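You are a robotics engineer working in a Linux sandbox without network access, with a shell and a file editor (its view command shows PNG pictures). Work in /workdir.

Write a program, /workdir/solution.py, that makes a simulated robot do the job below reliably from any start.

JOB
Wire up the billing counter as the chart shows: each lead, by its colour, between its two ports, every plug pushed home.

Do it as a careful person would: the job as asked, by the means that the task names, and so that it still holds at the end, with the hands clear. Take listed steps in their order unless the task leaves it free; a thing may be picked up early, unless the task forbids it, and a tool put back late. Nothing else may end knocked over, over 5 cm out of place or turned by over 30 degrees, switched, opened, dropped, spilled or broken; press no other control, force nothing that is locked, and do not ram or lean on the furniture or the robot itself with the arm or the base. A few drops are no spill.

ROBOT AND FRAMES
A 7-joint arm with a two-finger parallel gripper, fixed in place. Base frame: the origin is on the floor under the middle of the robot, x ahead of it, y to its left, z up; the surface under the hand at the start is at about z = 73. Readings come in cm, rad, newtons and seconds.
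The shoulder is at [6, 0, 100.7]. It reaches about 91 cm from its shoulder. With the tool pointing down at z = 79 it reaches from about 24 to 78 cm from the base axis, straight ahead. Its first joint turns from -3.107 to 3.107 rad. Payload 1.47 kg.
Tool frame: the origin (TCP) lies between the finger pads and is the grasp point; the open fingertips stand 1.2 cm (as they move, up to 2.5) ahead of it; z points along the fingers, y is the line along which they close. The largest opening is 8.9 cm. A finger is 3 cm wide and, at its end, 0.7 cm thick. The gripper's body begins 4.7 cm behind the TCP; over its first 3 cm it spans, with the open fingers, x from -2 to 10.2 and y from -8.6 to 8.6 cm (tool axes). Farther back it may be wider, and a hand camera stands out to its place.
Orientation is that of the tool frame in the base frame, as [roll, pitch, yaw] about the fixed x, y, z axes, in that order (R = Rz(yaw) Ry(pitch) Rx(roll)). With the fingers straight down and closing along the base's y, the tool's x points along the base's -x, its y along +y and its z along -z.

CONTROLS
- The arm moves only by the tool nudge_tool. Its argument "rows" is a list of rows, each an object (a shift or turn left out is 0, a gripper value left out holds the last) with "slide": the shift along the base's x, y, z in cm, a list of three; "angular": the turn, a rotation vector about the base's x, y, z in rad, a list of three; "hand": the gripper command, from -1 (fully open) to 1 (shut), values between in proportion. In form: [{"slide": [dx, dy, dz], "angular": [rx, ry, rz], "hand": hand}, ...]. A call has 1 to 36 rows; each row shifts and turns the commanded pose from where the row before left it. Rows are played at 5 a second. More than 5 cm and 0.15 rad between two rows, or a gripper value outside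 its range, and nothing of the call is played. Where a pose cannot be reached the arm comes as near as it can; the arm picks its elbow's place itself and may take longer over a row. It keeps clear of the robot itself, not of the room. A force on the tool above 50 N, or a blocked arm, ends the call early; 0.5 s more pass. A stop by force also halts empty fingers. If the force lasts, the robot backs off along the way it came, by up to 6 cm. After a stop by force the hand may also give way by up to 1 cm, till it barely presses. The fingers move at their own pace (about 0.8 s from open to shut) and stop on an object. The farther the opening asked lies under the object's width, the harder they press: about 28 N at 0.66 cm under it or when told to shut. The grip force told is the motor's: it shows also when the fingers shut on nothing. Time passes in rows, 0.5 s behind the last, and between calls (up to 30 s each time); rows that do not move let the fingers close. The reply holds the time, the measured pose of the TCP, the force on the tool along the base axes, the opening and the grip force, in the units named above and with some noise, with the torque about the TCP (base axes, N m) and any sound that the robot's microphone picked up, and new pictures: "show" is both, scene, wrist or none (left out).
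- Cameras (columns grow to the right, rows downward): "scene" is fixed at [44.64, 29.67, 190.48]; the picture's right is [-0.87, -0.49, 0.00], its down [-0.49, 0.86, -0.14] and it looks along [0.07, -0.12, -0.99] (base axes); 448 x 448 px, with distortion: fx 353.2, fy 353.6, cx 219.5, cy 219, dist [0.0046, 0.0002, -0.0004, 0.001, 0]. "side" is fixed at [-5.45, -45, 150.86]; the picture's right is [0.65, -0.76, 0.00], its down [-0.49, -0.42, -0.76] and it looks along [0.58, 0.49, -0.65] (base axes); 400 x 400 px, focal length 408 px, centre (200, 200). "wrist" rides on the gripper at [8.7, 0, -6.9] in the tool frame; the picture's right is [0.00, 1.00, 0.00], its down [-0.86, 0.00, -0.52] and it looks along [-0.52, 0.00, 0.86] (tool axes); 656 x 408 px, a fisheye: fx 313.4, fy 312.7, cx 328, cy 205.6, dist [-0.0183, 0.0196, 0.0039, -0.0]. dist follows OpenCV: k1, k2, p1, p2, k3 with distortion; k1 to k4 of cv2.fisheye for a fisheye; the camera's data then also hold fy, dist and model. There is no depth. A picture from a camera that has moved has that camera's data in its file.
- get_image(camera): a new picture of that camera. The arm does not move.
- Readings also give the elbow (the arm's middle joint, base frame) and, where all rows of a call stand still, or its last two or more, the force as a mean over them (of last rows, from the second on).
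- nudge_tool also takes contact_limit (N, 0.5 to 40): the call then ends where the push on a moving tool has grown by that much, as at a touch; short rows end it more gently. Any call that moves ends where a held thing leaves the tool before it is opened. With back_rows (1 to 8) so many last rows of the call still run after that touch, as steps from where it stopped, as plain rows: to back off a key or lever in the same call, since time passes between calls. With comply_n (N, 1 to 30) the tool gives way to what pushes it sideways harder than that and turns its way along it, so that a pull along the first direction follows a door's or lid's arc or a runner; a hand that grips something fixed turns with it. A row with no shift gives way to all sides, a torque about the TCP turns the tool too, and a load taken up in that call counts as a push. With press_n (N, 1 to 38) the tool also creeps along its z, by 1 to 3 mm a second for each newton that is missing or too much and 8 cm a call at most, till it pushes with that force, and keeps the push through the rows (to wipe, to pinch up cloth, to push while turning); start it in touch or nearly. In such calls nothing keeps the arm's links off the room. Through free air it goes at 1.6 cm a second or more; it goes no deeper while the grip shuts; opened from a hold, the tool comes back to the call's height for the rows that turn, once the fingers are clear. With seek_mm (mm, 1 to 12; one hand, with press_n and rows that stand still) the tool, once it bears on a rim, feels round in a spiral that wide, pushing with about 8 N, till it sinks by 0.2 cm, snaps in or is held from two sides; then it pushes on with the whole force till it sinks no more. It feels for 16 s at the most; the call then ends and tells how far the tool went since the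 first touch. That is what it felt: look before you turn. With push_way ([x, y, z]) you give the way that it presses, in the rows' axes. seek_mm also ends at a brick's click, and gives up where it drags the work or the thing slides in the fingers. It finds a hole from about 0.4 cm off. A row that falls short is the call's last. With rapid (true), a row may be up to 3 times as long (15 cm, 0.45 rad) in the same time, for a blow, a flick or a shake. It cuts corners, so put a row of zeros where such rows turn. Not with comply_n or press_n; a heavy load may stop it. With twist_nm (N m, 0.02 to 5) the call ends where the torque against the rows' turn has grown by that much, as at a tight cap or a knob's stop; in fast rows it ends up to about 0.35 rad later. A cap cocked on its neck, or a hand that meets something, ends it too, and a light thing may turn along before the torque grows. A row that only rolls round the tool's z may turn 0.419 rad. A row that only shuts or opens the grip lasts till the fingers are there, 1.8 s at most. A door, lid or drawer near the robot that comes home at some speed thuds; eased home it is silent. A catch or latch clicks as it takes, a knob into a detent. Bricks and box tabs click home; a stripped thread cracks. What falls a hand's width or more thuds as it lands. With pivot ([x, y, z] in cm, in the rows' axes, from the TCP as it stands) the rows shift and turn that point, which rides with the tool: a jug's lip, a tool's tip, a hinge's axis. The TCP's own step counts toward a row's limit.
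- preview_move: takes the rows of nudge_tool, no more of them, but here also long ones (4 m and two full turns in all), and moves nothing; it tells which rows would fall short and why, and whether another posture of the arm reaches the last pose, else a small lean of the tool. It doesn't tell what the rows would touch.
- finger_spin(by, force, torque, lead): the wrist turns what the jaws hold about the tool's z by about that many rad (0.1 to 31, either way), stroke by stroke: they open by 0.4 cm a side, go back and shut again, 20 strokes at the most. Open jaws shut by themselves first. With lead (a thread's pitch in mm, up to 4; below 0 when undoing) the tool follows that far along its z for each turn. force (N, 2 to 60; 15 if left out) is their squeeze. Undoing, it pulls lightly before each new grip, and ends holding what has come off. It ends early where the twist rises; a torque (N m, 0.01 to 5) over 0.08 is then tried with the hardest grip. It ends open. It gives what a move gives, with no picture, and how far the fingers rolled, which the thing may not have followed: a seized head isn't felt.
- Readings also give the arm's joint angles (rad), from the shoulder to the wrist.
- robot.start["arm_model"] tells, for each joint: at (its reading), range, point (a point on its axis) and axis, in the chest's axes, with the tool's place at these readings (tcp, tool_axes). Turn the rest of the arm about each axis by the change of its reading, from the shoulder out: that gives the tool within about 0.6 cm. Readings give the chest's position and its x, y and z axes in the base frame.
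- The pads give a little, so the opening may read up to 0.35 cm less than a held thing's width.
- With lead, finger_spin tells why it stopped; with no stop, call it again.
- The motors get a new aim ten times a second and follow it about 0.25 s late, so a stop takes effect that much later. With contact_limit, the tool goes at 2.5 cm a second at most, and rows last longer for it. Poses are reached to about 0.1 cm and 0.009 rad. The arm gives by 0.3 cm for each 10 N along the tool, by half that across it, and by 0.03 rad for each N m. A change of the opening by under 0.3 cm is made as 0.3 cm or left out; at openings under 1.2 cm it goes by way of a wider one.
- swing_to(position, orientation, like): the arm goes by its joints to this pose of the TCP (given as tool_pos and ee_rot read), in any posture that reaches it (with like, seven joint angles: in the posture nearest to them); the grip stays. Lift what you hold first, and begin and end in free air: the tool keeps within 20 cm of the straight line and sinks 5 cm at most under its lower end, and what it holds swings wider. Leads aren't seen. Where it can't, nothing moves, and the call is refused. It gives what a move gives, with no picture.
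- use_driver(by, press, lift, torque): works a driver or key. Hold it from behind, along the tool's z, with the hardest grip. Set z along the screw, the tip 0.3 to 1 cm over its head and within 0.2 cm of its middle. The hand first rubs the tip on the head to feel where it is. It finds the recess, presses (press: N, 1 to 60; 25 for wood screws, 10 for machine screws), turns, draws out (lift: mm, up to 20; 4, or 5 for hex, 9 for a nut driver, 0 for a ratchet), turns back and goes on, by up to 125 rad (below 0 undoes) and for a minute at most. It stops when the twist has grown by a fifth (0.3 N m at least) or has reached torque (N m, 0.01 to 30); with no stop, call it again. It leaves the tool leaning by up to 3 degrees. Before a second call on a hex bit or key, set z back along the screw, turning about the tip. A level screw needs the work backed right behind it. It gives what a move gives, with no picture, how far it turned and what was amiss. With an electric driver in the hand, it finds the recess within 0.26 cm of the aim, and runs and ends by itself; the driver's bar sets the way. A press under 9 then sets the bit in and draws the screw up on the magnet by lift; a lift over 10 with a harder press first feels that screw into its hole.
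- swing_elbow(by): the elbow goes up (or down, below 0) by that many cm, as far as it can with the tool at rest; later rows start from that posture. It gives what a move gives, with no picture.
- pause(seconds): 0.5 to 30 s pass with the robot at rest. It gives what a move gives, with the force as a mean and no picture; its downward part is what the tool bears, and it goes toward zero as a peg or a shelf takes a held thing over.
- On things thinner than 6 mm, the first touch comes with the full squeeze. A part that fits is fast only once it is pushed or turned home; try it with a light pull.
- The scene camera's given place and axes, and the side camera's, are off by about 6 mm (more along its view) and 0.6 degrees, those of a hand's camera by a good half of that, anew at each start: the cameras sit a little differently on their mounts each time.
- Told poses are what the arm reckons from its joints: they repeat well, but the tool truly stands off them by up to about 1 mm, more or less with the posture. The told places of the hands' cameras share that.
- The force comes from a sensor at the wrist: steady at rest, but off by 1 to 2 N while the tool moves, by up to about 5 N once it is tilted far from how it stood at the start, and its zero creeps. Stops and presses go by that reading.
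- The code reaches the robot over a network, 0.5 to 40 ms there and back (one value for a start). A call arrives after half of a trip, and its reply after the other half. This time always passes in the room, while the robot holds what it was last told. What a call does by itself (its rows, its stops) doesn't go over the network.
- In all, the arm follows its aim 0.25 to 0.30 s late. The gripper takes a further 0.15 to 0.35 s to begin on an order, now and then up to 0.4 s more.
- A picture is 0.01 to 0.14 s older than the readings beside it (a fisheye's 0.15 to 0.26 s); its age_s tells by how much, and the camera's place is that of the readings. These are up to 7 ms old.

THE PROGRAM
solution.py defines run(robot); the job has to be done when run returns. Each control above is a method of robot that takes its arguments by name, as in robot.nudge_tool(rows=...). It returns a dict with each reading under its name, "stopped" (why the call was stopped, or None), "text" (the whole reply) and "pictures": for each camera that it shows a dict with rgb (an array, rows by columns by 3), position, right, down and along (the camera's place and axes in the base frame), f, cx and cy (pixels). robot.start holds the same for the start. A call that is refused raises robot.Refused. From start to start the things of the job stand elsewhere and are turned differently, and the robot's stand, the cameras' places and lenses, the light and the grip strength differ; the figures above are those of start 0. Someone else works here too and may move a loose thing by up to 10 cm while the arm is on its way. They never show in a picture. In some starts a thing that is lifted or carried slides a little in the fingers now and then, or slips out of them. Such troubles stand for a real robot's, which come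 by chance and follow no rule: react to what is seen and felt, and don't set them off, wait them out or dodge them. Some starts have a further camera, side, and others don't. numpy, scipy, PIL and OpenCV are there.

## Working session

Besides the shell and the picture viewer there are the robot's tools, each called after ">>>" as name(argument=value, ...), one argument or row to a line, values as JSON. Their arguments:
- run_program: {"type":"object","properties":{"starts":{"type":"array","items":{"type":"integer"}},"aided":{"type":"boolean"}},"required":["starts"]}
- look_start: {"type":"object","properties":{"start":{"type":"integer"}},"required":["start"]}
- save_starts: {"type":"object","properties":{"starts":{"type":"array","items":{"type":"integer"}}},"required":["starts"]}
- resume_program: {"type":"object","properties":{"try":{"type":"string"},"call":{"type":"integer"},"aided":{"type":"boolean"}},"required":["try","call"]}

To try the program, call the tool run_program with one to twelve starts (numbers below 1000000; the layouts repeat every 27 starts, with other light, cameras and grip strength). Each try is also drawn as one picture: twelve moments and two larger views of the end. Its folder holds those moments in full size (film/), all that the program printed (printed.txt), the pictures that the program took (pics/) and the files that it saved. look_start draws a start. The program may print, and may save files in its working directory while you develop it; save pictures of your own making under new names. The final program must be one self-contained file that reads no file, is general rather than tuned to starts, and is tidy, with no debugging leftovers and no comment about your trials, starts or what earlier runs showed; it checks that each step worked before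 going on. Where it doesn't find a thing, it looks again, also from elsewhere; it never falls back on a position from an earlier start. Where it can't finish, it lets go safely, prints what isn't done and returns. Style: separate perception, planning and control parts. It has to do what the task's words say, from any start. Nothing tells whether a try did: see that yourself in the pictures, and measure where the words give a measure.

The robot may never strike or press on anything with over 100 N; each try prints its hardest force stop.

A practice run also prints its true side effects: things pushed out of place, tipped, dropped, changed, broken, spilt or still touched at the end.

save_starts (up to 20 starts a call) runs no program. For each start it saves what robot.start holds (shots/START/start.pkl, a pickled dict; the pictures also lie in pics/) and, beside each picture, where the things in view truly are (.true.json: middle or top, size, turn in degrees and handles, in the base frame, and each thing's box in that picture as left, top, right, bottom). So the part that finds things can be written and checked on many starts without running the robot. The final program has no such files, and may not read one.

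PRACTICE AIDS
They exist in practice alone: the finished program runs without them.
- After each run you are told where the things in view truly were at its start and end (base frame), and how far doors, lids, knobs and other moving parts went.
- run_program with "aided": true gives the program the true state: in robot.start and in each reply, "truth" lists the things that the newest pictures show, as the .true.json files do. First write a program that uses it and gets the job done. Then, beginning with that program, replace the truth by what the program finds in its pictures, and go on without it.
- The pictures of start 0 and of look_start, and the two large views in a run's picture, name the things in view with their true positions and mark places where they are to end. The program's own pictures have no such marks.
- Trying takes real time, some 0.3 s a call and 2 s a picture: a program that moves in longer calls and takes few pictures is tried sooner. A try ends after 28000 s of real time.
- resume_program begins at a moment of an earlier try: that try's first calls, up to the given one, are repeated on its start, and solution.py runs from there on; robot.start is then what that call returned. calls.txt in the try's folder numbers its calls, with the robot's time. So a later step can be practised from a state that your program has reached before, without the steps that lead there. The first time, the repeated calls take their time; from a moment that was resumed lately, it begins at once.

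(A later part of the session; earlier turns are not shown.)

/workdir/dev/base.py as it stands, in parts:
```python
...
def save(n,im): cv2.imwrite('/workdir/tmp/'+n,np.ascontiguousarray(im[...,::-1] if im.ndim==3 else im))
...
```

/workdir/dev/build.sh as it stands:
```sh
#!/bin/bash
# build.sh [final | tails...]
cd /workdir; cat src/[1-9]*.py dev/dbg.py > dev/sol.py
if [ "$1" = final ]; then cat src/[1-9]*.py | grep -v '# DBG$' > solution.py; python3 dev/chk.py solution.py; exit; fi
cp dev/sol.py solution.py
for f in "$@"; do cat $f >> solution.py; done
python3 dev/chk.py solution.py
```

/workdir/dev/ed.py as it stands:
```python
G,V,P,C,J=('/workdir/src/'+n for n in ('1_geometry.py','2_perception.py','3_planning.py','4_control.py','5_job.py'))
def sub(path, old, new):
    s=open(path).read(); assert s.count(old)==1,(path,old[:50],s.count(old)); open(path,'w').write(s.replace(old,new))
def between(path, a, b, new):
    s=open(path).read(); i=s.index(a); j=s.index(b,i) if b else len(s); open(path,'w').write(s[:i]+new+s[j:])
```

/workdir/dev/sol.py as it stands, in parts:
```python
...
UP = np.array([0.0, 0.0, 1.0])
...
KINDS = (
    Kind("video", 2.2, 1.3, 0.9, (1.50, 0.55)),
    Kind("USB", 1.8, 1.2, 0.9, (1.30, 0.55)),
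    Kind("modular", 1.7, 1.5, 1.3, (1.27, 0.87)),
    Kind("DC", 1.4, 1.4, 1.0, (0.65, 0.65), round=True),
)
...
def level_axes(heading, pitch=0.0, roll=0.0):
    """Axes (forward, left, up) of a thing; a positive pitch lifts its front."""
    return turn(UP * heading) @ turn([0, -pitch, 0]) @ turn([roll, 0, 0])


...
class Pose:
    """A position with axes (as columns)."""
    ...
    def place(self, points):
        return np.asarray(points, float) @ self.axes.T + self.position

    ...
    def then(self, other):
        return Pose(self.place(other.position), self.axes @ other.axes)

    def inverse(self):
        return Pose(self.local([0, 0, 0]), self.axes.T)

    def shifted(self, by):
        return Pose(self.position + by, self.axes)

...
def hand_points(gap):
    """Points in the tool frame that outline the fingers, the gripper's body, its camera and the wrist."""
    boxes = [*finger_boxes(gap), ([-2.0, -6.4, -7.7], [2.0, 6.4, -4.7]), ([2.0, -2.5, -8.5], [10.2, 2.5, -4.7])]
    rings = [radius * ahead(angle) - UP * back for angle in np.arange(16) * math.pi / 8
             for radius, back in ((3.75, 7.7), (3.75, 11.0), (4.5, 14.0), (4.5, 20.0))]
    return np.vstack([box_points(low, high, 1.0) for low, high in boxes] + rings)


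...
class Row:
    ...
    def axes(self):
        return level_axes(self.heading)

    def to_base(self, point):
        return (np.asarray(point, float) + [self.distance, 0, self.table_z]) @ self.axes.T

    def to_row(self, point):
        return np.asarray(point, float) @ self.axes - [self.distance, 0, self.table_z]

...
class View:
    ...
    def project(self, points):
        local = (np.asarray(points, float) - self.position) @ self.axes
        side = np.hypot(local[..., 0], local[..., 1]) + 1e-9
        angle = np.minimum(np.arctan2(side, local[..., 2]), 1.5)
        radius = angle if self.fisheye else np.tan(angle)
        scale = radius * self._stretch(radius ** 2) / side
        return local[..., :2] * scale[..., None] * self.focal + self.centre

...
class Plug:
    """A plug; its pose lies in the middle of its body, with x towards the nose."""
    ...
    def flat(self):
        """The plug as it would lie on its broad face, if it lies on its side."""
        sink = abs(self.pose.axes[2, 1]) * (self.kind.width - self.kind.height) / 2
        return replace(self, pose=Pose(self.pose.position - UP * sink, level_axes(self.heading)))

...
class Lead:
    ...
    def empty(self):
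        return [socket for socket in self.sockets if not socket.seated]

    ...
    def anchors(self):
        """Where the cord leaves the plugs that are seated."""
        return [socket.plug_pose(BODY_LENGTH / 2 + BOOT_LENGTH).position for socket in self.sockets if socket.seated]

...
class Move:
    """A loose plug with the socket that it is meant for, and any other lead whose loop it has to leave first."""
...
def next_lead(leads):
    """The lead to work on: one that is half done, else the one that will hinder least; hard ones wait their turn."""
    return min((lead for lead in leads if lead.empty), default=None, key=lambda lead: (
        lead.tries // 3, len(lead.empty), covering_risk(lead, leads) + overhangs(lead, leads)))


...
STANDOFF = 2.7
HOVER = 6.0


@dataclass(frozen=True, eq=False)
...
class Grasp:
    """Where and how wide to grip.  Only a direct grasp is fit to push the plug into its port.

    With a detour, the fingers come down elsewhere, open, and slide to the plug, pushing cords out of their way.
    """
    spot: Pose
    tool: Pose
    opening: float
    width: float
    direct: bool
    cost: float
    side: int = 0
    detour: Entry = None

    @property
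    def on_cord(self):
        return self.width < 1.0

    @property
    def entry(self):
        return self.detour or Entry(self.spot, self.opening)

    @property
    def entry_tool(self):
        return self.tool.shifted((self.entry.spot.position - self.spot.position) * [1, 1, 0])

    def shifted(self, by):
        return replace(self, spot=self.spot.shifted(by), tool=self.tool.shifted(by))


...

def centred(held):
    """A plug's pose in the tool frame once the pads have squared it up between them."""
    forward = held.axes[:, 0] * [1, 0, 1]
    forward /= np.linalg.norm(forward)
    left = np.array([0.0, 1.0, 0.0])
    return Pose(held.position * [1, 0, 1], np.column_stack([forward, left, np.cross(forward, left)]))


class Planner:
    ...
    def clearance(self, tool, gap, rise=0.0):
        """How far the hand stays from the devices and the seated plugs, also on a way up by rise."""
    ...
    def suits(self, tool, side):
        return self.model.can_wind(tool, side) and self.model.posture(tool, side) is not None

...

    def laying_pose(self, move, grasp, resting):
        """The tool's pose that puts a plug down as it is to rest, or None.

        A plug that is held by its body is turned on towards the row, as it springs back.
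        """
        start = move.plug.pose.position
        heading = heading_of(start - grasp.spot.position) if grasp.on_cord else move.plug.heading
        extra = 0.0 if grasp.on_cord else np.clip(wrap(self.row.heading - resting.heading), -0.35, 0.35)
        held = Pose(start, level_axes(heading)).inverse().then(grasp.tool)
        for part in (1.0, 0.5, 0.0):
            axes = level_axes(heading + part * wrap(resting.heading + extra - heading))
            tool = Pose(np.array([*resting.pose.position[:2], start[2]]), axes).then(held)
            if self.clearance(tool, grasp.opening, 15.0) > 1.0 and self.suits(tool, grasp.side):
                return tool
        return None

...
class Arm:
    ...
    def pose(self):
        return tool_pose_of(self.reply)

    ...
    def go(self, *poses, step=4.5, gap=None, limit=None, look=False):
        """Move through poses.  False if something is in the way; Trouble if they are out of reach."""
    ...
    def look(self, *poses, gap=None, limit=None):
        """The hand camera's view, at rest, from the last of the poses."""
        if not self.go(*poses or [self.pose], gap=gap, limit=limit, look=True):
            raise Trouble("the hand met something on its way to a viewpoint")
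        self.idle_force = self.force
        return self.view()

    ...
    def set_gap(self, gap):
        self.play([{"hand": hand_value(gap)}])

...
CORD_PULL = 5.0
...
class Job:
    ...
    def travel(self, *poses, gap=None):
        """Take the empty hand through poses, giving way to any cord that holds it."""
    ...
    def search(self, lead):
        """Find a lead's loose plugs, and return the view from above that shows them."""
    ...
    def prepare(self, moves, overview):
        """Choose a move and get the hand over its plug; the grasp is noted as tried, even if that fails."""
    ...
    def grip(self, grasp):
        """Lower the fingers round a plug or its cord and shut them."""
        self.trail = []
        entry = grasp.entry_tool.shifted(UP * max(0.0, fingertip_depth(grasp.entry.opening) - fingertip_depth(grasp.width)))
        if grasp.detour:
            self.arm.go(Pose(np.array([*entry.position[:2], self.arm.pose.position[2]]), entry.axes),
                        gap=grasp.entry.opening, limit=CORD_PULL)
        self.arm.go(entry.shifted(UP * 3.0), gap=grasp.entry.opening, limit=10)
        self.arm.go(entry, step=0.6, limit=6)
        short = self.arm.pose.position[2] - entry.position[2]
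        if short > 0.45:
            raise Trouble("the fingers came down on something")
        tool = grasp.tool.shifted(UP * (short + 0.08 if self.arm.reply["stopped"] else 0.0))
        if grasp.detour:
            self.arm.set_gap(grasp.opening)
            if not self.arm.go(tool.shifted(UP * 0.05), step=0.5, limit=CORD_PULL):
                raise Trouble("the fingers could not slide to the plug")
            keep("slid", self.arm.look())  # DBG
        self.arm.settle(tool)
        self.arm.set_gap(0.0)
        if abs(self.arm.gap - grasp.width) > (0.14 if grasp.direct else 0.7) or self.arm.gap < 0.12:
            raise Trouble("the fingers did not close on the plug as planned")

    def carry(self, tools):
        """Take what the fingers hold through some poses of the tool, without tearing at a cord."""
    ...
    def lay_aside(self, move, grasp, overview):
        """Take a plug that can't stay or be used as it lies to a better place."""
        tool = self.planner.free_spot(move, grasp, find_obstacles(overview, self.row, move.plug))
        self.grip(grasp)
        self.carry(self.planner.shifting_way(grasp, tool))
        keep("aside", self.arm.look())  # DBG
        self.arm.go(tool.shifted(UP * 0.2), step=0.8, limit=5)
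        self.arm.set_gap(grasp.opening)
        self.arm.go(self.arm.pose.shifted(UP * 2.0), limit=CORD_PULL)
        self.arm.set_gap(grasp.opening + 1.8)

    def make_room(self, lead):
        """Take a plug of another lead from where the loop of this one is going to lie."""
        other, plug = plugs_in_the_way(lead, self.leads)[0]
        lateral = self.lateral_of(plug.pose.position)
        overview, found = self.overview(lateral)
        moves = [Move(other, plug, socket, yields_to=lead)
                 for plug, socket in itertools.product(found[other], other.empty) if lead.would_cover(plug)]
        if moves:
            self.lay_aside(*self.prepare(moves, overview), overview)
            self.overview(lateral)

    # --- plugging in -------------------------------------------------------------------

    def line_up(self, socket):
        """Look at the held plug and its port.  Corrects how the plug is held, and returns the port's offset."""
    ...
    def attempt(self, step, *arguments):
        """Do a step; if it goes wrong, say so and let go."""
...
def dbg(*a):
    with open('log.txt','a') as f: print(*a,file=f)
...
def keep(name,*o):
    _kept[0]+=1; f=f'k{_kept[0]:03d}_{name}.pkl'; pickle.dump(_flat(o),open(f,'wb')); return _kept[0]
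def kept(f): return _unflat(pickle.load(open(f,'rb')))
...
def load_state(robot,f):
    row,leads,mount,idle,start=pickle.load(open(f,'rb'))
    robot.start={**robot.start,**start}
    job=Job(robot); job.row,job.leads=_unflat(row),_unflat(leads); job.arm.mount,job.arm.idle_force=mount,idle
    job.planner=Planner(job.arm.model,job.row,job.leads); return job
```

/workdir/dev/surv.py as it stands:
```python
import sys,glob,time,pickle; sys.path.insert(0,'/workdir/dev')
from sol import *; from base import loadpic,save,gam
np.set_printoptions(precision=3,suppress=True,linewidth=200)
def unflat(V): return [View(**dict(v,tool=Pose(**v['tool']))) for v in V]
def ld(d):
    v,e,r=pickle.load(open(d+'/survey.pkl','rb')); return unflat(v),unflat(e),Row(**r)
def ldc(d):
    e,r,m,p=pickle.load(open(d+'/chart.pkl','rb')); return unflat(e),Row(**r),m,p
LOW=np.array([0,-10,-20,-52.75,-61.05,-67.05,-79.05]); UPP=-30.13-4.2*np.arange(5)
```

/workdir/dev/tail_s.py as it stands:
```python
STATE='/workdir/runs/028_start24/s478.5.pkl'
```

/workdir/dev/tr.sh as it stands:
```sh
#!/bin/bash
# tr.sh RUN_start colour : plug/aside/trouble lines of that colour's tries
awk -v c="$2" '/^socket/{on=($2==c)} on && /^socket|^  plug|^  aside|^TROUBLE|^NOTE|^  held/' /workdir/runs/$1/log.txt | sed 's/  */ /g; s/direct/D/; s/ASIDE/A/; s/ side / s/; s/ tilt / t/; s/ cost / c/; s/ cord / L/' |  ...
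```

```bash
cd /workdir; sed -n 335,343p src/3_planning.py; cat dev/rs.sh dev/tail_x.py; for d in runs/02[2-8]*; do f=$d/printed.txt; [ -f $f ] || continue; grep -B1 "TROUBLE the fingers did not close" $f | grep -o " g[0-9.]* " | tr -d '\n' | sed "s|^|$d: |"; echo; done 2>/dev/null | grep -v '^$'
```

```text
    local = spot.local(clutter)
    inside = (local[:, 0] > back) & (local[:, 0] < front) & (np.abs(local[:, 1]) < half_width)
    return len(np.unique(clutter[inside, :2].round(2), axis=0)) * CLUTTER_STEP ** 2


def detours(plug, cord, clutter):
    """Free entries before and behind a plug from which the fingers won't trap a cord against it, with their costs."""
    level = plug.flat.pose
    places = [(level.place([forward, 0, 0]), opening) for forward, opening in
#!/bin/bash
# rs.sh RUN_start time [tail]: build with the tail and the state at that time; prints the call number
cd /workdir; echo "STATE='/workdir/runs/$1/s$2.pkl'" > dev/tail_s.py; bash dev/build.sh dev/tail_s.py ${3:-dev/tail_x.py}; grep " $2 s" runs/$1/calls.txt

def run(robot):
    job=load_state(robot,STATE)
    lead=next_lead(job.leads)
    while lead.empty and lead.tries<4:
        lead.tries+=1; dbg("socket", lead.colour, len(lead.empty), "try", lead.tries, job.arm.reply["time_s"])
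        job.attempt(job.connect,lead)
```

```bash
cd /workdir; cat dev/dbg.py dev/tail_s.py | cut -c1-200 | head -60; bash dev/tr.sh 028_start21 yellow | cut -c1-170 | head -70
```

```text
np.set_printoptions(precision=2,suppress=True,linewidth=250)
def dbg(*a):
    with open('log.txt','a') as f: print(*a,file=f)
import pickle
_kept=[0]
def _flat(o):
    if isinstance(o,(list,tuple)): return [_flat(x) for x in o]
    if hasattr(o,'__dataclass_fields__'): return {'_c':type(o).__name__,**{k:_flat(v) for k,v in vars(o).items() if k!='partner'}}
    return o
def _unflat(o):
    if isinstance(o,list): return [_unflat(x) for x in o]
    if isinstance(o,dict) and '_c' in o: return globals()[o['_c']](**{k:_unflat(v) for k,v in o.items() if k!='_c'})
    return o
def keep(name,*o):
    _kept[0]+=1; f=f'k{_kept[0]:03d}_{name}.pkl'; pickle.dump(_flat(o),open(f,'wb')); return _kept[0]
def kept(f): return _unflat(pickle.load(open(f,'rb')))
def keep_state(job):
    pickle.dump((_flat(job.row),_flat(job.leads),job.arm.mount,job.arm.idle_force,{k:job.robot.start[k] for k in ('arm_model','chest position','chest axes')}),open(f"s{job.arm.reply['time_s']}.pkl",'w
def load_state(robot,f):
    row,leads,mount,idle,start=pickle.load(open(f,'rb'))
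    robot.start={**robot.start,**start}
    job=Job(robot); job.row,job.leads=_unflat(row),_unflat(leads); job.arm.mount,job.arm.idle_force=mount,idle
    job.planner=Planner(job.arm.model,job.row,job.leads); return job
STATE='/workdir/runs/028_start24/s478.5.pkl'
socket yellow 2 try 1 826.0
 plug [-4.46 48.44] 0.14 0.89 L36 -> 45 D c1.4 at -0.6 w1.7 o3.3 s1 t0.25 k 64
 plug [-4.46 48.44] 0.14 0.89 L36 -> 20 D c1.4 at -0.6 w1.7 o3.3 s1 t0.25 k 65
 plug [-7. 58.78] 0.11 0.86 L36 -> 45 D c1.4 at -0.6 w1.7 o3.3 s1 t0.25 k 66
 plug [-7. 58.78] 0.11 0.86 L36 -> 20 D c1.4 at -0.6 w1.7 o3.3 s1 t0.25 k 67
 plug [-4.39 48.49] 0.14 0.92 L36 -> 20 D c1.4 at -0.6 w1.7 o3.3 s1 t0.25 k 68
 held [ 0.14 -0.01] drop -0.02 pitch -0.01 fit 0.83 port [ 0.02 -0.02] 0.79 k 69
socket yellow 1 try 1 890.3
 plug [-6.25 57.97] 1.23 0.86 L36 -> 45 A c14.2 at -13.5 w0.4 o1.6 s-1 t0.00 k 71
 plug [-6.22 58.09] 1.25 0.91 L36 -> 45 A c12.9 at -9.5 w0.4 o1.6 s-1 t0.00 k 72
 plug [-6.2 58.05] 1.24 0.89 L36 -> 45 A c13.4 at -10.5 w0.4 o1.6 s-1 t0.00 k 73
 aside to [-14. 50.67] 0.76 c18.4 turn -0.24
NOTE pull [4. 1. 1.]
TROUBLE the lead caught on something
socket yellow 1 try 2 951.2
 plug [-6.72 57.79] 1.29 0.88 L36 -> 45 A c9.5 at -2.0 w1.7 o2.6 s-1 t0.50 k 74
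 plug [-6.7 57.97] 1.29 0.9 L36 -> 45 A c9.5 at -2.0 w1.7 o2.6 s-1 t0.50 k 75
 aside to [-7. 46.67] 0.9 c4.5 turn -0.37
socket yellow 1 try 3 1016.3
 plug [-3.29 48.66] 1.19 0.82 L36 -> 45 A c11.4 at -4.3 w0.4 o1.6 s1 t0.00 k 77
 plug [-3.06 49.2 ] 1.09 0.79 L36 -> 45 A c11.8 at -5.2 w0.4 o1.6 s1 t0.00 k 78
 aside to [-9. 42.67] 0.83 c3.8 turn -0.06
TROUBLE the fingers did not close on the plug as planned
socket yellow 1 try 4 1057.2
 plug [-3.95 50.47] 1.44 0.82 L36 -> 45 A c11.6 at -4.3 w0.4 o1.6 s1 t0.20 k 79
 plug [-3.7 51.25] 1.33 0.76 L36 -> 45 A c16.4 at -5.9 w0.4 o1.6 s1 t0.00 k 80
 plug [-3.64 50.58] 1.48 0.83 L36 -> 45 A c16.4 at -4.9 w0.4 o1.6 s1 t0.00 k 81
 aside to [-9. 42.67] 0.98 c14.3 turn 0.09
socket yellow 1 try 5 1113.5
 plug [-6.3 39.93] 0.8 0.86 L36 -> 45 D c1.7 at -0.6 w1.7 o3.3 s1 t0.25 k 83
 plug [-6.34 40.53] -2.56 0.72 L0 -> 45 A c9.2 at 0.0 w1.7 o3.3 s1 t0.25 k 84
 aside to [-9. 41.67] -2.92 c22.5 turn -0.01
socket yellow 1 try 6 1156.9
 plug [-9. 41.14] 0.72 0.86 L36 -> 45 D c1.4 at -0.6 w1.7 o3.3 s1 t0.25 k 86
 plug [-8.85 41.58] 0.63 0.73 L36 -> 45 D c1.4 at -0.6 w1.7 o3.3 s1 t0.25 k 87
TROUBLE the fingers did not close on the plug as planned
socket yellow 1 try 7 1186.9
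 plug [-9.04 40.57] 0.73 0.77 L36 -> 45 D c2.0 at -0.8 w1.7 o3.3 s1 t0.43 k 88
 plug [-8.92 40.92] 0.73 0.78 L36 -> 45 D c2.2 at -1.2 w1.7 o3.3 s1 t0.43 k 89
TROUBLE the fingers did not close on the plug as planned
socket yellow 1 try 8 1219.3
 plug [-8.99 41.35] 0.77 0.75 L36 -> 45 A c6.0 at -0.6 w1.7 o3.3 s1 t0.25 k 90
 plug [-8.96 41.67] 0.76 0.79 L36 -> 45 A c6.0 at -0.6 w1.7 o3.3 s1 t0.25 k 91
 aside to [-8. 37.67] 0.65 c5.9 turn -0.46
socket yellow 1 try 9 1263.0
 plug [-7.21 38.19] 0.38 0.82 L36 -> 45 D c1.4 at -0.6 w1.7 o3.3 s1 t0.25 k 93
 plug [-7.09 38.35] 0.38 0.8 L36 -> 45 D c1.4 at -0.6 w1.7 o3.3 s1 t0.25 k 94
TROUBLE the fingers did not close on the plug as planned
socket yellow 1 try 10 1292.8
 plug [-7.03 38.79] 0.44 0.8 L36 -> 45 A c5.8 at -0.4 w1.7 o3.3 s1 t0.43 k 95
 plug [-6.8 39.05] 0.45 0.79 L36 -> 45 A c5.8 at -0.4 w1.7 o3.3 s1 t0.43 k 96
 aside to [-12. 37.67] 0.77 c3.5 turn -0.03
socket yellow 1 try 11 1336.8
 plug [-8.83 40.06] 0.61 0.77 L36 -> 45 A c5.8 at -0.4 w1.7 o3.3 s1 t0.43 k 98
 plug [-8.67 40.39] 0.61 0.79 L36 -> 45 A c6.2 at -0.8 w1.7 o3.3 s1 t0.43 k 99
 aside to [-13. 39.67] 0.86 c7.8 turn -0.1
socket yellow 1 try 12 1377.4
 plug [-11.05 41.72] 0.78 0.83 L36 -> 45 D c1.5 at -0.4 w1.7 o3.3 s1 t0.43 k 101
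 plug [-10.89 42.02] 0.78 0.79 L36 -> 45 D c1.5 at -0.4 w1.7 o3.3 s1 t0.43 k 102
TROUBLE the fingers did not close on the plug as planned
```

```bash
cd /workdir; for d in runs/0[12]*; do f=$d/log.txt; [ -f $f ] || continue; awk -v d=$(basename $d) '/^socket/{c=$2} /^   play/{match($0,/ g[0-9.]+/); g=substr($0,RSTART,RLENGTH)} /^  plug/{t=($0~/direct/)?"D":"A"; match($0,/ w[0-9.]+/); w=substr($0,RSTART,RLENGTH)} /did not close/{s=s" "c":"t w g";"} END{if(s)print d,s}' $f; done | cut -c1-220
```

```text
013_start0  the:A g2.51; the:A g2.05; the:A g1.19;
021_start12  blue:D w2.2 g0.0;
021_start5  orange:D w1.8 g1.2; orange:D w1.8 g1.2;
022_start17  purple:D w1.8 g1.2; purple:D w1.8 g1.2; purple:A w0.4 g0.0;
022_start19  orange:A w0.4 g0.0;
028_start21  yellow:A w0.4 g0.0; yellow:D w1.7 g2.24; yellow:D w1.7 g1.52; yellow:D w1.7 g1.52; yellow:D w1.7 g1.52;
028_start24  yellow:D w1.7 g1.47; yellow:D w1.7 g1.54; yellow:D w1.7 g1.47; yellow:D w1.7 g2.24; yellow:D w1.7 g1.47; yellow:D w1.7 g2.27;
```

```bash
cd /workdir; ls runs/030* | head -30; cat dev/kv.py | head -40; bash dev/tr.sh 028_start24 yellow | cut -c1-100 | grep -v "^ plug.*A c" | head -60
```

```text
calls.txt
film
film.png
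k001_plug.pkl
k002_plug.pkl
k003_rolled.pkl
k004_released.pkl
k005_after.pkl
k006_plug.pkl
k007_plug.pkl
k008_held.pkl
k009_seated.pkl
log.txt
pics
printed.txt
solution.py
from surv import *
from t_plug import draw
# kv.py cols scale run:k ...   shows kept views
cols,sc=int(sys.argv[1]),float(sys.argv[2]); ims=[]
for a in sys.argv[3:]:
    run,ks=a.split(':')
    for k in ks.split(','):
        if k.startswith('p'):
            f=glob.glob(f'/workdir/runs/{run}/pics/{int(k[1:]):03d}_*.png')[0]; im=gam(cv2.imread(f)[...,::-1]); im=cv2.resize(im,(int(656*sc),int(408*sc)),interpolation=cv2.INTER_CUBIC)
        else:
            f=glob.glob(f'/workdir/runs/{run}/k{int(k):03d}_*.pkl')[0]; o=kept(f); v=o[0]
            im=cv2.resize(gam(v.rgb),(int(656*sc),int(408*sc)),interpolation=cv2.INTER_CUBIC)
            for p in o[1:]:
                if isinstance(p,Plug): draw(im,v,p,sc)
                if isinstance(p,Grasp):
                    for lo,hi in finger_boxes(p.opening)[:2]:
                        q=v.project(p.tool.place([[lo[0],lo[1],hi[2]],[hi[0],lo[1],hi[2]],[hi[0],hi[1],hi[2]],[lo[0],hi[1],hi[2]]]))*sc
                        cv2.polylines(im,[np.int32(q)],True,(0,255,255) if p.direct else (255,0,255),1,cv2.LINE_AA)
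        im=np.ascontiguousarray(im[::-1,::-1]); cv2.putText(im,f'{run} {k}',(5,15),0,0.5,(255,255,0),1); ims.append(im)
while len(ims)%cols: ims.append(ims[0]*0)
save('s.png',np.vstack([np.hstack(ims[i:i+cols]) for i in range(0,len(ims),cols)]))
socket yellow 2 try 1 429.8
 plug [-6.92 36.1 ] 0.9 0.87 L36 -> 24 D c3.3 at -0.5 w1.7 o3.3 s1 t0.34 k 29
 plug [-6.92 36.1 ] 0.9 0.87 L36 -> 0 D c2.2 at -0.5 w1.7 o3.3 s-1 t0.34 k 30
 aside to [-7. 26.47] 0.77 c3.4 turn -0.37
socket yellow 2 try 2 478.5
 plug [-3.68 27.19] 0.54 0.84 L16 -> 24 D c1.9 at -0.6 w1.7 o3.3 s1 t0.25 k 33
 plug [-3.68 27.19] 0.54 0.84 L16 -> 0 D c1.7 at -0.6 w1.7 o3.3 s-1 t0.25 k 34
 plug [-7.33 33.84] 0.67 0.83 L36 -> 24 D c6.4 at -1.4 w1.7 o2.6 s1 t0.25 k 35
 plug [-7.33 33.84] 0.67 0.83 L36 -> 0 D c6.2 at -1.4 w1.7 o2.6 s-1 t0.25 k 36
 plug [-3.66 27.33] 0.55 0.83 L17 -> 0 D c1.6 at -0.6 w1.7 o3.3 s-1 t0.25 k 37
TROUBLE the fingers did not close on the plug as planned
socket yellow 2 try 3 526.7
 aside to [-10. 20.47] 0.39 c13.9 turn -0.52
socket yellow 2 try 4 1228.1
 plug [-5.8 20.68] -0.19 0.77 L22 -> 24 D c1.4 at -0.4 w1.7 o3.3 s1 t0.43 k 95
 plug [-5.8 20.68] -0.19 0.77 L22 -> 0 D c1.5 at -0.4 w1.7 o3.3 s1 t0.43 k 96
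 plug [-5.68 20.74] -0.18 0.83 L22 -> 0 D c1.5 at -0.4 w1.7 o3.3 s1 t0.43 k 97
TROUBLE the fingers did not close on the plug as planned
socket yellow 2 try 5 1267.2
 aside to [-8. 18.47] -0.29 c2.4 turn 0.16
socket yellow 2 try 6 1316.5
 plug [-7.76 18.69] -0.29 0.83 L36 -> 24 D c1.4 at -0.6 w1.7 o3.3 s1 t0.25 k 106
 plug [-7.76 18.69] -0.29 0.83 L36 -> 0 D c1.5 at -0.6 w1.7 o3.3 s1 t0.25 k 107
 plug [-7.69 18.71] -0.29 0.86 L36 -> 0 D c1.5 at -0.6 w1.7 o3.3 s1 t0.25 k 108
TROUBLE the fingers did not close on the plug as planned
socket yellow 2 try 7 1352.7
 aside to [-10. 21.47] -0.18 c6.0 turn 0.28
socket yellow 2 try 8 1399.7
 plug [-9.89 22.2 ] -0.09 0.8 L36 -> 24 D c1.4 at -0.4 w1.7 o3.3 s1 t0.43 k 117
 plug [-9.89 22.2 ] -0.09 0.8 L36 -> 0 D c1.5 at -0.4 w1.7 o3.3 s1 t0.43 k 118
 plug [-9.81 22.25] -0.12 0.74 L36 -> 0 D c1.5 at -0.4 w1.7 o3.3 s1 t0.43 k 119
TROUBLE the fingers did not close on the plug as planned
socket yellow 2 try 9 1432.4
 aside to [-7. 24.47] -0.01 c8.3 turn 0.11
socket yellow 2 try 10 1479.1
 plug [-7.06 23.98] 0.05 0.79 L36 -> 24 D c1.4 at -0.6 w1.7 o3.3 s1 t0.25 k 128
 plug [-7.06 23.98] 0.05 0.79 L36 -> 0 D c1.5 at -0.6 w1.7 o3.3 s1 t0.25 k 129
 plug [-7.01 24.05] 0.06 0.86 L36 -> 0 D c1.5 at -0.6 w1.7 o3.3 s1 t0.25 k 130
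TROUBLE the fingers did not close on the plug as planned
socket yellow 2 try 11 1515.3
 aside to [-9. 19.47] -0.14 c14.8 turn -0.08
socket yellow 2 try 12 1565.1
 plug [-8.85 20.13] -0.2 0.75 L36 -> 24 D c1.4 at -0.4 w1.7 o3.3 s1 t0.43 k 139
 plug [-8.85 20.13] -0.2 0.75 L36 -> 0 D c1.5 at -0.4 w1.7 o3.3 s1 t0.43 k 140
 plug [-8.81 20.12] -0.21 0.73 L36 -> 0 D c1.5 at -0.4 w1.7 o3.3 s1 t0.43 k 141
TROUBLE the fingers did not close on the plug as planned
```

```bash
cd /workdir/dev; cat > kc.py <<'E'
from surv import *
# kc.py cols run:k,k ...  crops round the plug of the latest plug view
cols=int(sys.argv[1]); ims=[]; P=None
for a in sys.argv[2:]:
    run,ks=a.split(':')
    for k in ks.split(','):
        f=glob.glob(f'/workdir/runs/{run}/k{int(k):03d}_*.pkl')[0]; o=kept(f); v=o[0]
        for p in o[1:]:
            if isinstance(p,Plug): P=p.pose.position
        c=v.project(P); d=np.linalg.norm(P-v.position); r=5.0*v.focal[0]/d; S=260; s=S/(2*r)
        M=np.float32([[-s,0,S/2+s*c[0]],[0,-s,S/2+s*c[1]]])
        im=cv2.warpAffine(gam(v.rgb),M,(S,S),flags=cv2.INTER_CUBIC)
        cv2.putText(im,f.split('/')[-1][:-4],(5,15),0,0.5,(255,0,0),1); ims.append(im)
while len(ims)%cols: ims.append(ims[0]*0)
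save('s.png',np.vstack([np.hstack(ims[i:i+cols]) for i in range(0,len(ims),cols)]))
E
python3 kc.py 5 030_start24:2,3,4,5,7 028_start24:97,108,119,130,141 028_start21:87,89,91,94,102; cat ../runs/030_start24/printed.txt
```

```text
the fingers did not close on the plug as planned
gap 1.54 True False [-3.64 27.34  0.75]
regrip 1.54
lift 0.6185106696977982 clear -4.593861791175797
False False [0.03 0.79 0.22 1.59 0.81 0.96 2.33]
gap 1.66 True False [-3.2  28.11  0.75]
in
```

View /workdir/tmp/s.png

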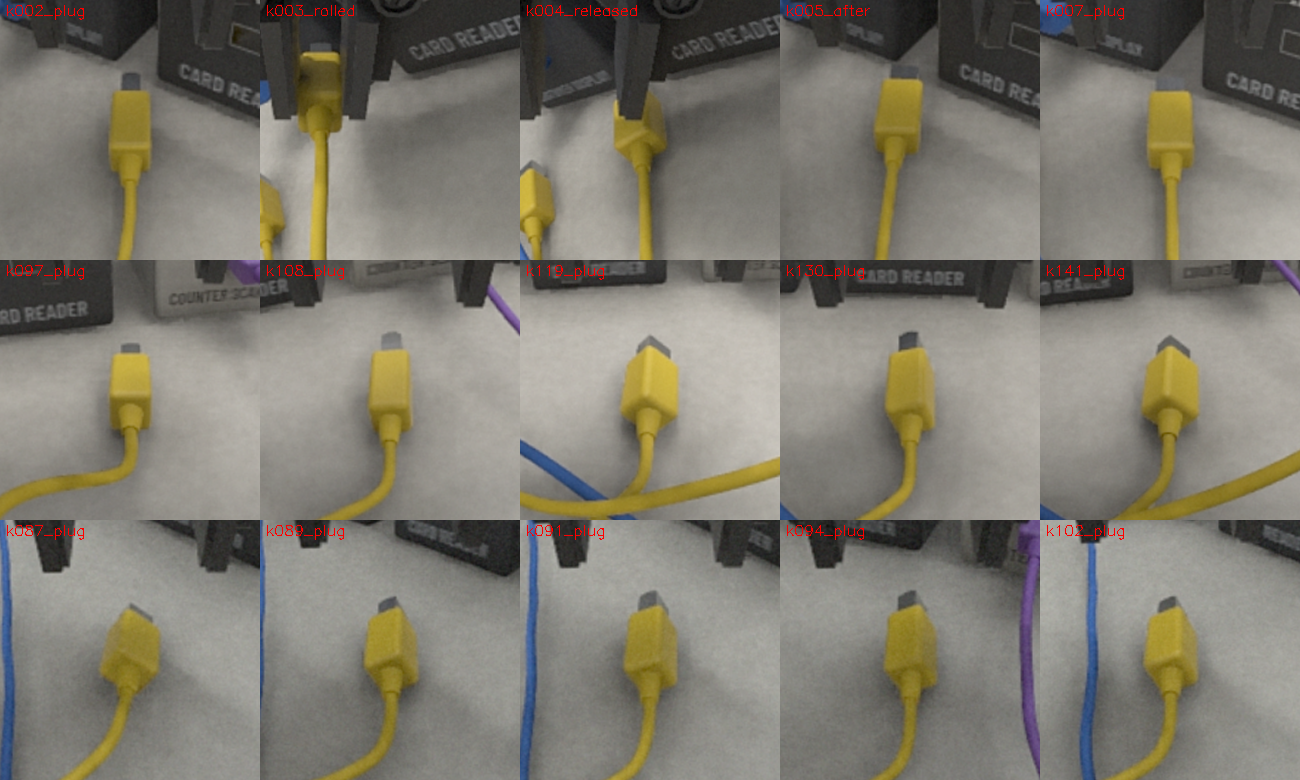

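```bash
cd /workdir; cp -r src dev/src_030; cd dev; python3 - <<'E'
from ed import *
sub(P,'''    With a detour, the fingers come down elsewhere, open, and slide to the plug, pushing cords out of their way.
    """''','''    With a detour, the fingers come down elsewhere, open, and slide to the plug, pushing cords out of their way.
    With a roll, the plug is tipped over by that angle as it is put down.
    """''')
sub(P,'''    detour: Entry = None

''','''    detour: Entry = None
    roll: float = 0.0

''')
sub(P,'''def centred(held):''','''def tipping_grasp(grasp, width, tried):
    """A grasp on the upper half of a plug that lies on its side; the way of its roll changes from try to try."""
    roll = TIPPING_ROLL * (-1) ** sum(old.roll != 0 for old in tried)
    return replace(grasp, tool=grasp.tool.shifted(UP * 0.6), width=width, direct=False, detour=None, roll=roll)


def centred(held):''')
sub(P,'''HOVER = 6.0
''','''HOVER = 6.0
TIPPING_ROLL = 1.05
''')
sub(P,'''    def laying_pose(self, move, grasp, resting):''','''    def tipped(self, grasp, tool):
        """The tool's pose rolled about the plug that it holds, and raised so that the hand stays off the counter."""
        axis = tool.then(grasp.tool.inverse()).then(grasp.spot)
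        tool = Pose(axis.position, axis.axes @ level_axes(0.0, 0.0, grasp.roll)).then(axis.inverse()).then(tool)
        lowest = tool.place(hand_points(grasp.opening))[:, 2].min()
        return tool.shifted(UP * max(0.5, self.row.table_z + 0.5 - lowest))

    def laying_pose(self, move, grasp, resting):''')
sub(P,'''            if self.clearance(tool, grasp.opening, 15.0) > 1.0 and self.suits(tool, grasp.side):
                return tool''','''            tools = [tool, self.tipped(grasp, tool)] if grasp.roll else [tool]
            if all(self.clearance(each, grasp.opening, 15.0) > 1.0 and self.suits(each, grasp.side) for each in tools):
                return tool''')
sub(J,'''        self.arm.set_gap(0.0)
        if abs(self.arm.gap - grasp.width) > (0.14 if grasp.direct else 0.7) or self.arm.gap < 0.12:
''','''        self.arm.set_gap(0.0)
        if abs(self.arm.gap - grasp.width) > 1.0 or self.arm.gap < max(0.12, grasp.width / 2):
''')
sub(J,'''        keep("aside", self.arm.look())  # DBG
        self.arm.go(tool.shifted(UP * 0.2), step=0.8, limit=5)
        self.arm.set_gap(grasp.opening)
        self.arm.go(self.arm.pose.shifted(UP * 2.0), limit=CORD_PULL)
        self.arm.set_gap(grasp.opening + 1.8)
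''','''        keep("aside", self.arm.look())  # DBG
        if grasp.roll:
            self.tip_over(grasp, tool)
        else:
            self.arm.go(tool.shifted(UP * 0.2), step=0.8, limit=5)
            self.arm.set_gap(grasp.opening)
            self.arm.go(self.arm.pose.shifted(UP * 2.0), limit=CORD_PULL)
        self.arm.set_gap(grasp.opening + 1.8)

    def tip_over(self, grasp, tool):
        """Roll the held plug past its edge just over the counter, let it settle on its next face and draw back."""
        tipped = self.planner.tipped(grasp, tool)
        self.carry([tipped.shifted(UP * 3.0)])
        self.arm.go(tipped, step=0.8, limit=5)
        keep("rolled", self.arm.look())  # DBG
        self.arm.set_gap(grasp.opening)
        self.arm.go(self.arm.pose.shifted(-2.5 * tipped.axes[:, 2]), step=0.8, limit=CORD_PULL)
        self.travel(tool.shifted(UP * HOVER))
        dbg("NOTE tipped", grasp.roll, keep("after", self.arm.look(), Plug("red", KINDS[0], tool.then(grasp.tool.inverse()).then(grasp.spot))))  # DBG
''')
sub(J,'''        self.grip(grasp)
        start = move.plug.flat.pose
''','''        self.grip(grasp)
        if abs(self.arm.gap - grasp.width) > 0.14:
            dbg("NOTE rolled", self.arm.gap)  # DBG
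            lead.grasps.append(tipping_grasp(grasp, self.arm.gap, lead.grasps))
            self.arm.set_gap(grasp.opening)
            self.lay_aside(move, lead.grasps[-1], overview)
            return
        start = move.plug.flat.pose
''')
E
cd ..; cat > dev/tail_x.py <<'E'

def run(robot):
    job=load_state(robot,STATE)
    lead=next_lead(job.leads); lead.tries=0; lead.grasps=[]; n=len(lead.empty)
    while len(lead.empty)==n and lead.tries<6:
        lead.tries+=1; dbg("socket", lead.colour, len(lead.empty), "try", lead.tries, job.arm.reply["time_s"])
        job.attempt(job.connect,lead)
E
bash dev/rs.sh 028_start21 1263.0; grep "socket" runs/028_start21/log.txt | tail -22 | tr '\n' ';'
```

```text
482 1263.0 s nudge_tool
socket green 1 try 1 344.4;socket red 2 try 1 416.8;socket red 1 try 1 477.2;socket orange 2 try 1 531.0;socket orange 1 try 1 597.6;socket YELLOW for blue 661.9;socket blue 2 try 1 719.8;socket blue 1 try 1 768.2;socket yellow 2 try 1 826.0;socket yellow 1 try 1 890.3;socket yellow 1 try 2 951.2;socket yellow 1 try 3 1016.3;socket yellow 1 try 4 1057.2;socket yellow 1 try 5 1113.5;socket yellow 1 try 6 1156.9;socket yellow 1 try 7 1186.9;socket yellow 1 try 8 1219.3;socket yellow 1 try 9 1263.0;socket yellow 1 try 10 1292.8;socket yellow 1 try 11 1336.8;socket yellow 1 try 12 1377.4;socket check;
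```

>>> resume_program(
  try="028_start21",
  call=482,
)

```text
start 21: the program ran to its end; ended at 1644 s after 178 calls; force stops 0; side effects: none; picture: runs/031_start21/film.png
truly, at the start (base frame, cm): yellow lead middle [38.1, 50.1, 73.3]; yellow plug middle [51.3, 55.6, 73.7], turned -82.0 degrees; yellow plug middle [52.3, 48.4, 73.7], turned -82.0 degrees; blue lead middle [33.0, 38.7, 73.3]; blue plug middle [46.3, 43.2, 73.6], turned -86.0 degrees; blue plug middle [46.8, 36.0, 73.6], turned -86.0 degrees; purple lead middle [33.1, 26.0, 73.3]; purple plug middle [46.4, 21.2, 73.6], turned -125.0 degrees; purple plug middle [42.3, 15.3, 73.6], turned -125.0 degrees; green lead middle [32.5, 2.6, 73.3]; green plug middle [45.5, 8.3, 73.7], turned -81.0 degrees; green plug middle [46.7, 1.2, 73.7], turned -81.0 degrees; red lead middle [31.8, -16.2, 73.3]; red plug middle [42.0, -6.6, 73.7], turned -62.0 degrees; red plug middle [45.5, -12.9, 73.7], turned -62.0 degrees; orange lead middle [30.5, -29.6, 73.3]
truly, at the end (base frame, cm): yellow lead middle [41.3, 29.7, 75.8]; yellow plug middle [49.2, 38.4, 74.1], turned -59.0 degrees; yellow plug middle [55.1, 20.3, 83.4], turned -92.0 degrees; blue lead middle [45.3, 36.6, 76.0]; blue plug middle [54.8, 54.3, 76.9], turned -86.0 degrees; blue plug middle [54.9, 24.4, 83.3], turned -90.0 degrees; purple lead middle [42.8, 23.9, 76.1]; purple plug middle [54.9, 34.5, 77.0], turned -89.0 degrees; purple plug middle [54.9, 15.9, 83.3], turned -87.0 degrees; green lead middle [41.6, -2.6, 74.7]; green plug middle [55.1, 1.8, 77.0], turned -90.0 degrees; green plug middle [55.1, -6.5, 77.0], turned -90.0 degrees; red lead middle [45.1, -7.8, 76.6]; red plug middle [55.0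, 7.6, 83.4], turned -90.0 degrees; red plug middle [54.9, -24.5, 76.9], turned -91.0 degrees; orange lead middle [43.2, 0.1, 76.9]
```

```bash
cd /workdir; bash dev/tr.sh 031_start21 yellow | cut -c1-110 | grep -v "^ plug.*A c"; ls runs/031_start21 | grep "^k" | tr '\n' ' '
```

```text
socket yellow 1 try 1 1263.0
 plug [-7.19 38.12] 0.37 0.77 L36 -> 45 D c1.4 at -0.6 w1.7 o3.3 s1 t0.25 k 1
 plug [-7.05 38.37] 0.38 0.8 L36 -> 45 D c1.4 at -0.6 w1.7 o3.3 s1 t0.25 k 2
NOTE rolled 1.48
 aside to [-7. 41.67] 0.5 c2.2 turn -0.23
NOTE tipped 1.05 5
socket yellow 1 try 2 1325.0
 plug [-5.66 41.94] 0.65 0.74 L36 -> 45 D c1.4 at -0.4 w1.7 o3.3 s1 t0.43 k 6
 plug [-5.51 42.21] 0.64 0.8 L36 -> 45 D c1.4 at -0.4 w1.7 o3.3 s1 t0.43 k 7
NOTE rolled 1.52
 aside to [-12. 38.67] 0.91 c14.2 turn -0.08
NOTE tipped -1.05 10
socket yellow 1 try 3 1392.2
 plug [-9.29 39.35] 0.63 0.79 L36 -> 45 D c1.4 at -0.6 w1.7 o3.3 s1 t0.25 k 11
 plug [-9.13 39.54] 0.62 0.79 L36 -> 45 D c1.4 at -0.6 w1.7 o3.3 s1 t0.25 k 12
NOTE rolled 1.52
 aside to [-13. 38.67] 0.86 c5.7 turn -0.11
NOTE tipped 1.05 15
socket yellow 1 try 4 1452.6
 plug [-11.22 40.32] 0.83 0.8 L36 -> 45 D c2.2 at -0.4 w1.7 o2.6 s1 t0.43 k 16
 plug [-11.09 40.67] 0.83 0.79 L36 -> 45 D c2.2 at -0.4 w1.7 o2.6 s1 t0.43 k 17
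NOTE rolled 1.52
 aside to [-9. 42.67] 0.75 c7.8 turn -0.43
NOTE tipped -1.05 20
socket yellow 1 try 5 1509.2
 plug [-8.57 42.04] 0.82 0.74 L36 -> 45 D c1.6 at -0.6 w1.7 o3.3 s1 t0.25 k 21
 plug [-8.54 42.33] 0.82 0.8 L36 -> 45 D c1.6 at -0.6 w1.7 o3.3 s1 t0.25 k 22
NOTE rolled 1.52
 aside to [-7. 29.67] 0.43 c46.8 turn -0.74
NOTE tipped 1.05 25
socket yellow 1 try 6 1578.0
 plug [-4.33 30.07] -0.27 0.79 L36 -> 45 D c1.4 at -0.4 w1.7 o3.3 s1 t0.43 k 26
 plug [-4.1 30.13] -0.29 0.73 L36 -> 45 D c1.4 at -0.4 w1.7 o3.3 s1 t0.43 k 27
NOTE rolled 2.2
 aside to [-12. 36.67] 0.62 c11.9 turn 0.56
NOTE tipped -1.05 30
k001_plug.pkl k002_plug.pkl k003_aside.pkl k004_rolled.pkl k005_after.pkl k006_plug.pkl k007_plug.pkl k008_aside.pkl k009_rolled.pkl k010_after.pkl k011_plug.pkl k012_plug.pkl k013_aside.pkl k014_rolled.pkl k015_after.pkl k016_plug.pkl k017_plug.pkl k018_aside.pkl k019_rolled.pkl k020_after.pkl k021_plug.pkl k022_plug.pkl k023_aside.pkl k024_rolled.pkl k025_after.pkl k026_plug.pkl k027_plug.pkl k028_aside.pkl k029_rolled.pkl k030_after.pkl 
```

```bash
cd /workdir/dev; python3 - <<'E'
import re
s=open('kc.py').read()
s=s.replace("        c=v.project(P);","        if 'aside' in f or 'rolled' in f: P=v.tool.place([0,0,2.5])\n        c=v.project(P);").replace("S=260","S=200")
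open('kc.py','w').write(s)
E
python3 kc.py 6 031_start21:2,3,4,5,7,8,9,10,12,13,14,15,17,18,19,20,22,24
```

```text
(no output)
```

View /workdir/tmp/s.png

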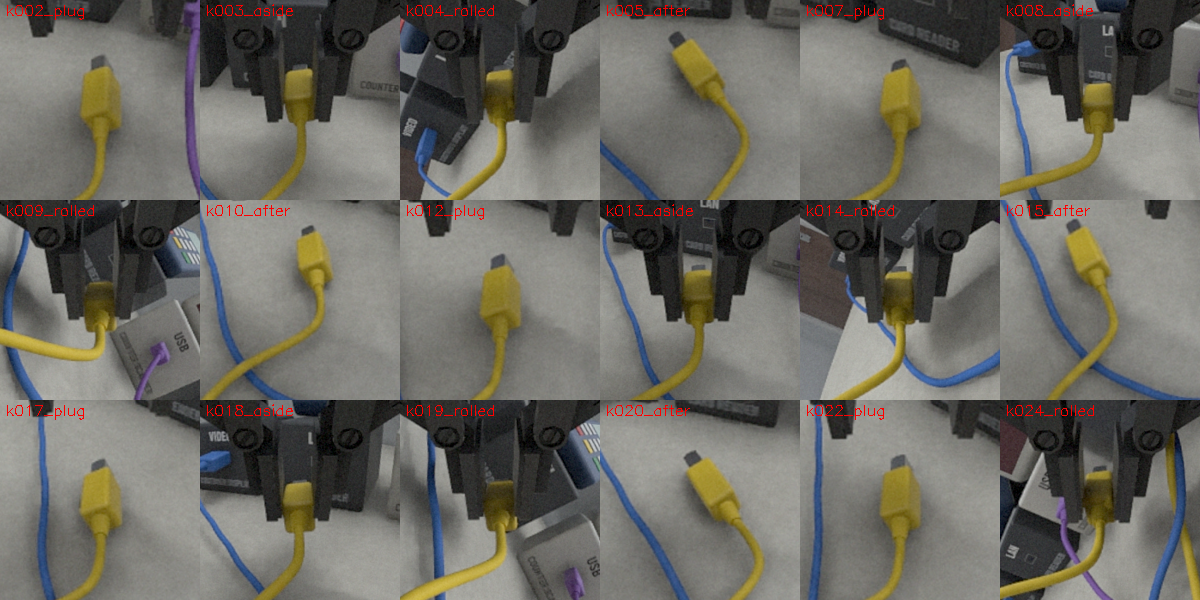

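```bash
cd /workdir/dev; python3 kv.py 3 0.62 028_start21:73,75,76,77,81,82,83,85,86
```

```text
(no output)
```

View /workdir/tmp/s.png

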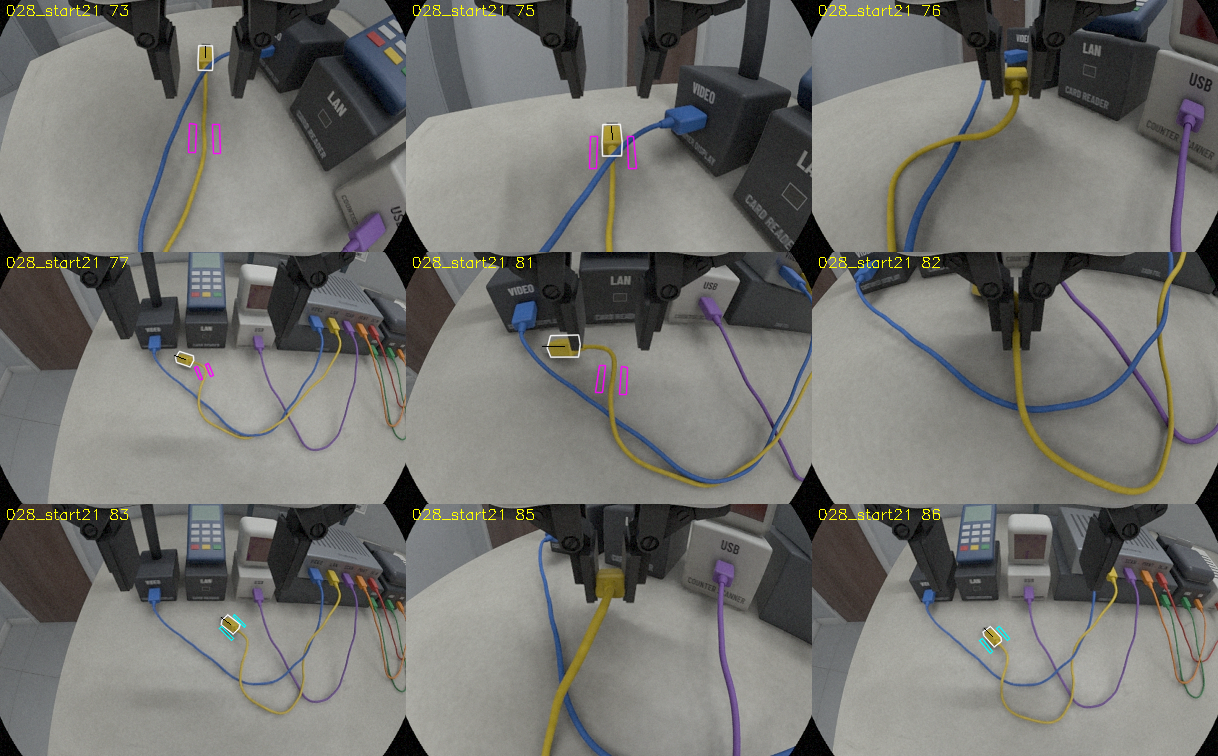

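```bash
cd /workdir; cat > dev/tail_r.py <<'E'

def run(robot):
    job=load_state(robot,STATE); a=job.arm
    lead=next_lead(job.leads)
    for n,(pitch,lim) in enumerate(((0.5,1.5),(0.5,3.0),(0.0,3.5))):
        overview=job.search(lead); lead.grasps=[]
        move,grasp=job.prepare([Move(lead,lead.loose[0],lead.empty[0])],overview)
        job.grip(grasp); print('gap',a.gap,grasp.direct)
        if abs(a.gap-1.67)<0.08: return
        start=move.plug.pose; held=a.pose.inverse().then(start)
        anchor=job.row.to_row(lead.anchors[0])
        job.carry([a.pose.shifted(UP*10)])
        top=lambda h: Pose(job.row.to_base([-9,anchor[1]+3,h]),level_axes(job.row.heading-0.3*a.side,pitch)).then(held.inverse())
        a.go(top(30),limit=5)
        print(a.go(top(58),step=1.0,limit=lim), job.row.to_row(a.pose.position), a.pull)
        keep('rolled',a.look())
        a.go(top(30),limit=5)
        down=Pose(job.row.to_base([-10,38,0.95]),level_axes(job.row.heading+0.3)).then(held.inverse())
        a.go(down.shifted(UP*10),down,limit=5)
        keep('aside',a.look())
        a.set_gap(3.3); a.go(a.pose.shifted(UP*6),limit=5)
        keep('after',a.look(),Plug('red',KINDS[0],down.then(held)))
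E
bash dev/rs.sh 028_start21 1263.0 dev/tail_r.py
```

```text
482 1263.0 s nudge_tool
```

>>> resume_program(
  try="028_start21",
  call=482,
)

```text
start 21: the program ran to its end; ended at 1381 s after 34 calls; force stops 0; side effects: till yellow lead a is still touched; picture: runs/032_start21/film.png
truly, at the start (base frame, cm): yellow lead middle [38.1, 50.1, 73.3]; yellow plug middle [51.3, 55.6, 73.7], turned -82.0 degrees; yellow plug middle [52.3, 48.4, 73.7], turned -82.0 degrees; blue lead middle [33.0, 38.7, 73.3]; blue plug middle [46.3, 43.2, 73.6], turned -86.0 degrees; blue plug middle [46.8, 36.0, 73.6], turned -86.0 degrees; purple lead middle [33.1, 26.0, 73.3]; purple plug middle [46.4, 21.2, 73.6], turned -125.0 degrees; purple plug middle [42.3, 15.3, 73.6], turned -125.0 degrees; green lead middle [32.5, 2.6, 73.3]; green plug middle [45.5, 8.3, 73.7], turned -81.0 degrees; green plug middle [46.7, 1.2, 73.7], turned -81.0 degrees; red lead middle [31.8, -16.2, 73.3]; red plug middle [42.0, -6.6, 73.7], turned -62.0 degrees; red plug middle [45.5, -12.9, 73.7], turned -62.0 degrees; orange lead middle [30.5, -29.6, 73.3]
truly, at the end (base frame, cm): yellow lead middle [39.5, 28.8, 77.0]; yellow plug middle [46.7, 39.2, 74.1], turned -95.0 degrees; yellow plug middle [55.1, 20.3, 83.4], turned -92.0 degrees; blue lead middle [45.1, 36.6, 76.9]; blue plug middle [54.8, 54.3, 77.0], turned -86.0 degrees; blue plug middle [54.9, 24.4, 83.4], turned -89.0 degrees; purple lead middle [42.6, 24.4, 76.7]; purple plug middle [54.9, 34.5, 77.0], turned -89.0 degrees; purple plug middle [54.9, 16.0, 83.4], turned -90.0 degrees; green lead middle [41.6, -2.6, 74.6]; green plug middle [55.1, 1.8, 77.0], turned -90.0 degrees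; green plug middle [55.1, -6.5, 77.0], turned -90.0 degrees; red lead middle [45.1, -7.8, 76.6]; red plug middle [55.0, 7.6, 83.4], turned -90.0 degrees; red plug middle [54.9, -24.5, 76.9], turned -91.0 degrees; orange lead middle [43.2, 0.2, 76.9]
gap 1.48 True
False [-10.95  23.95  56.69] [ 0.5  0.1 -1.1]
gap 1.72 True
```

```bash
cd /workdir/dev; grep -n "contact_limit': 1.5" ../runs/032_start21/log.txt | cut -c1-260; python3 kv.py 3 0.62 032_start21:2,3,4,5,6,7
```

```text
18:   play 29 {'contact_limit': 1.5} t1321.0 p[ 45.41  23.89 129.69] q[ 0.9  -0.24 -0.02  1.59 -0.69  1.48 -2.  ] F[ 1.2  1.1 -0.5] g1.48 stopped in row 28: the force on the tool changed by as much as was ask ["stopped in row 28: the force on the tool changed 
```

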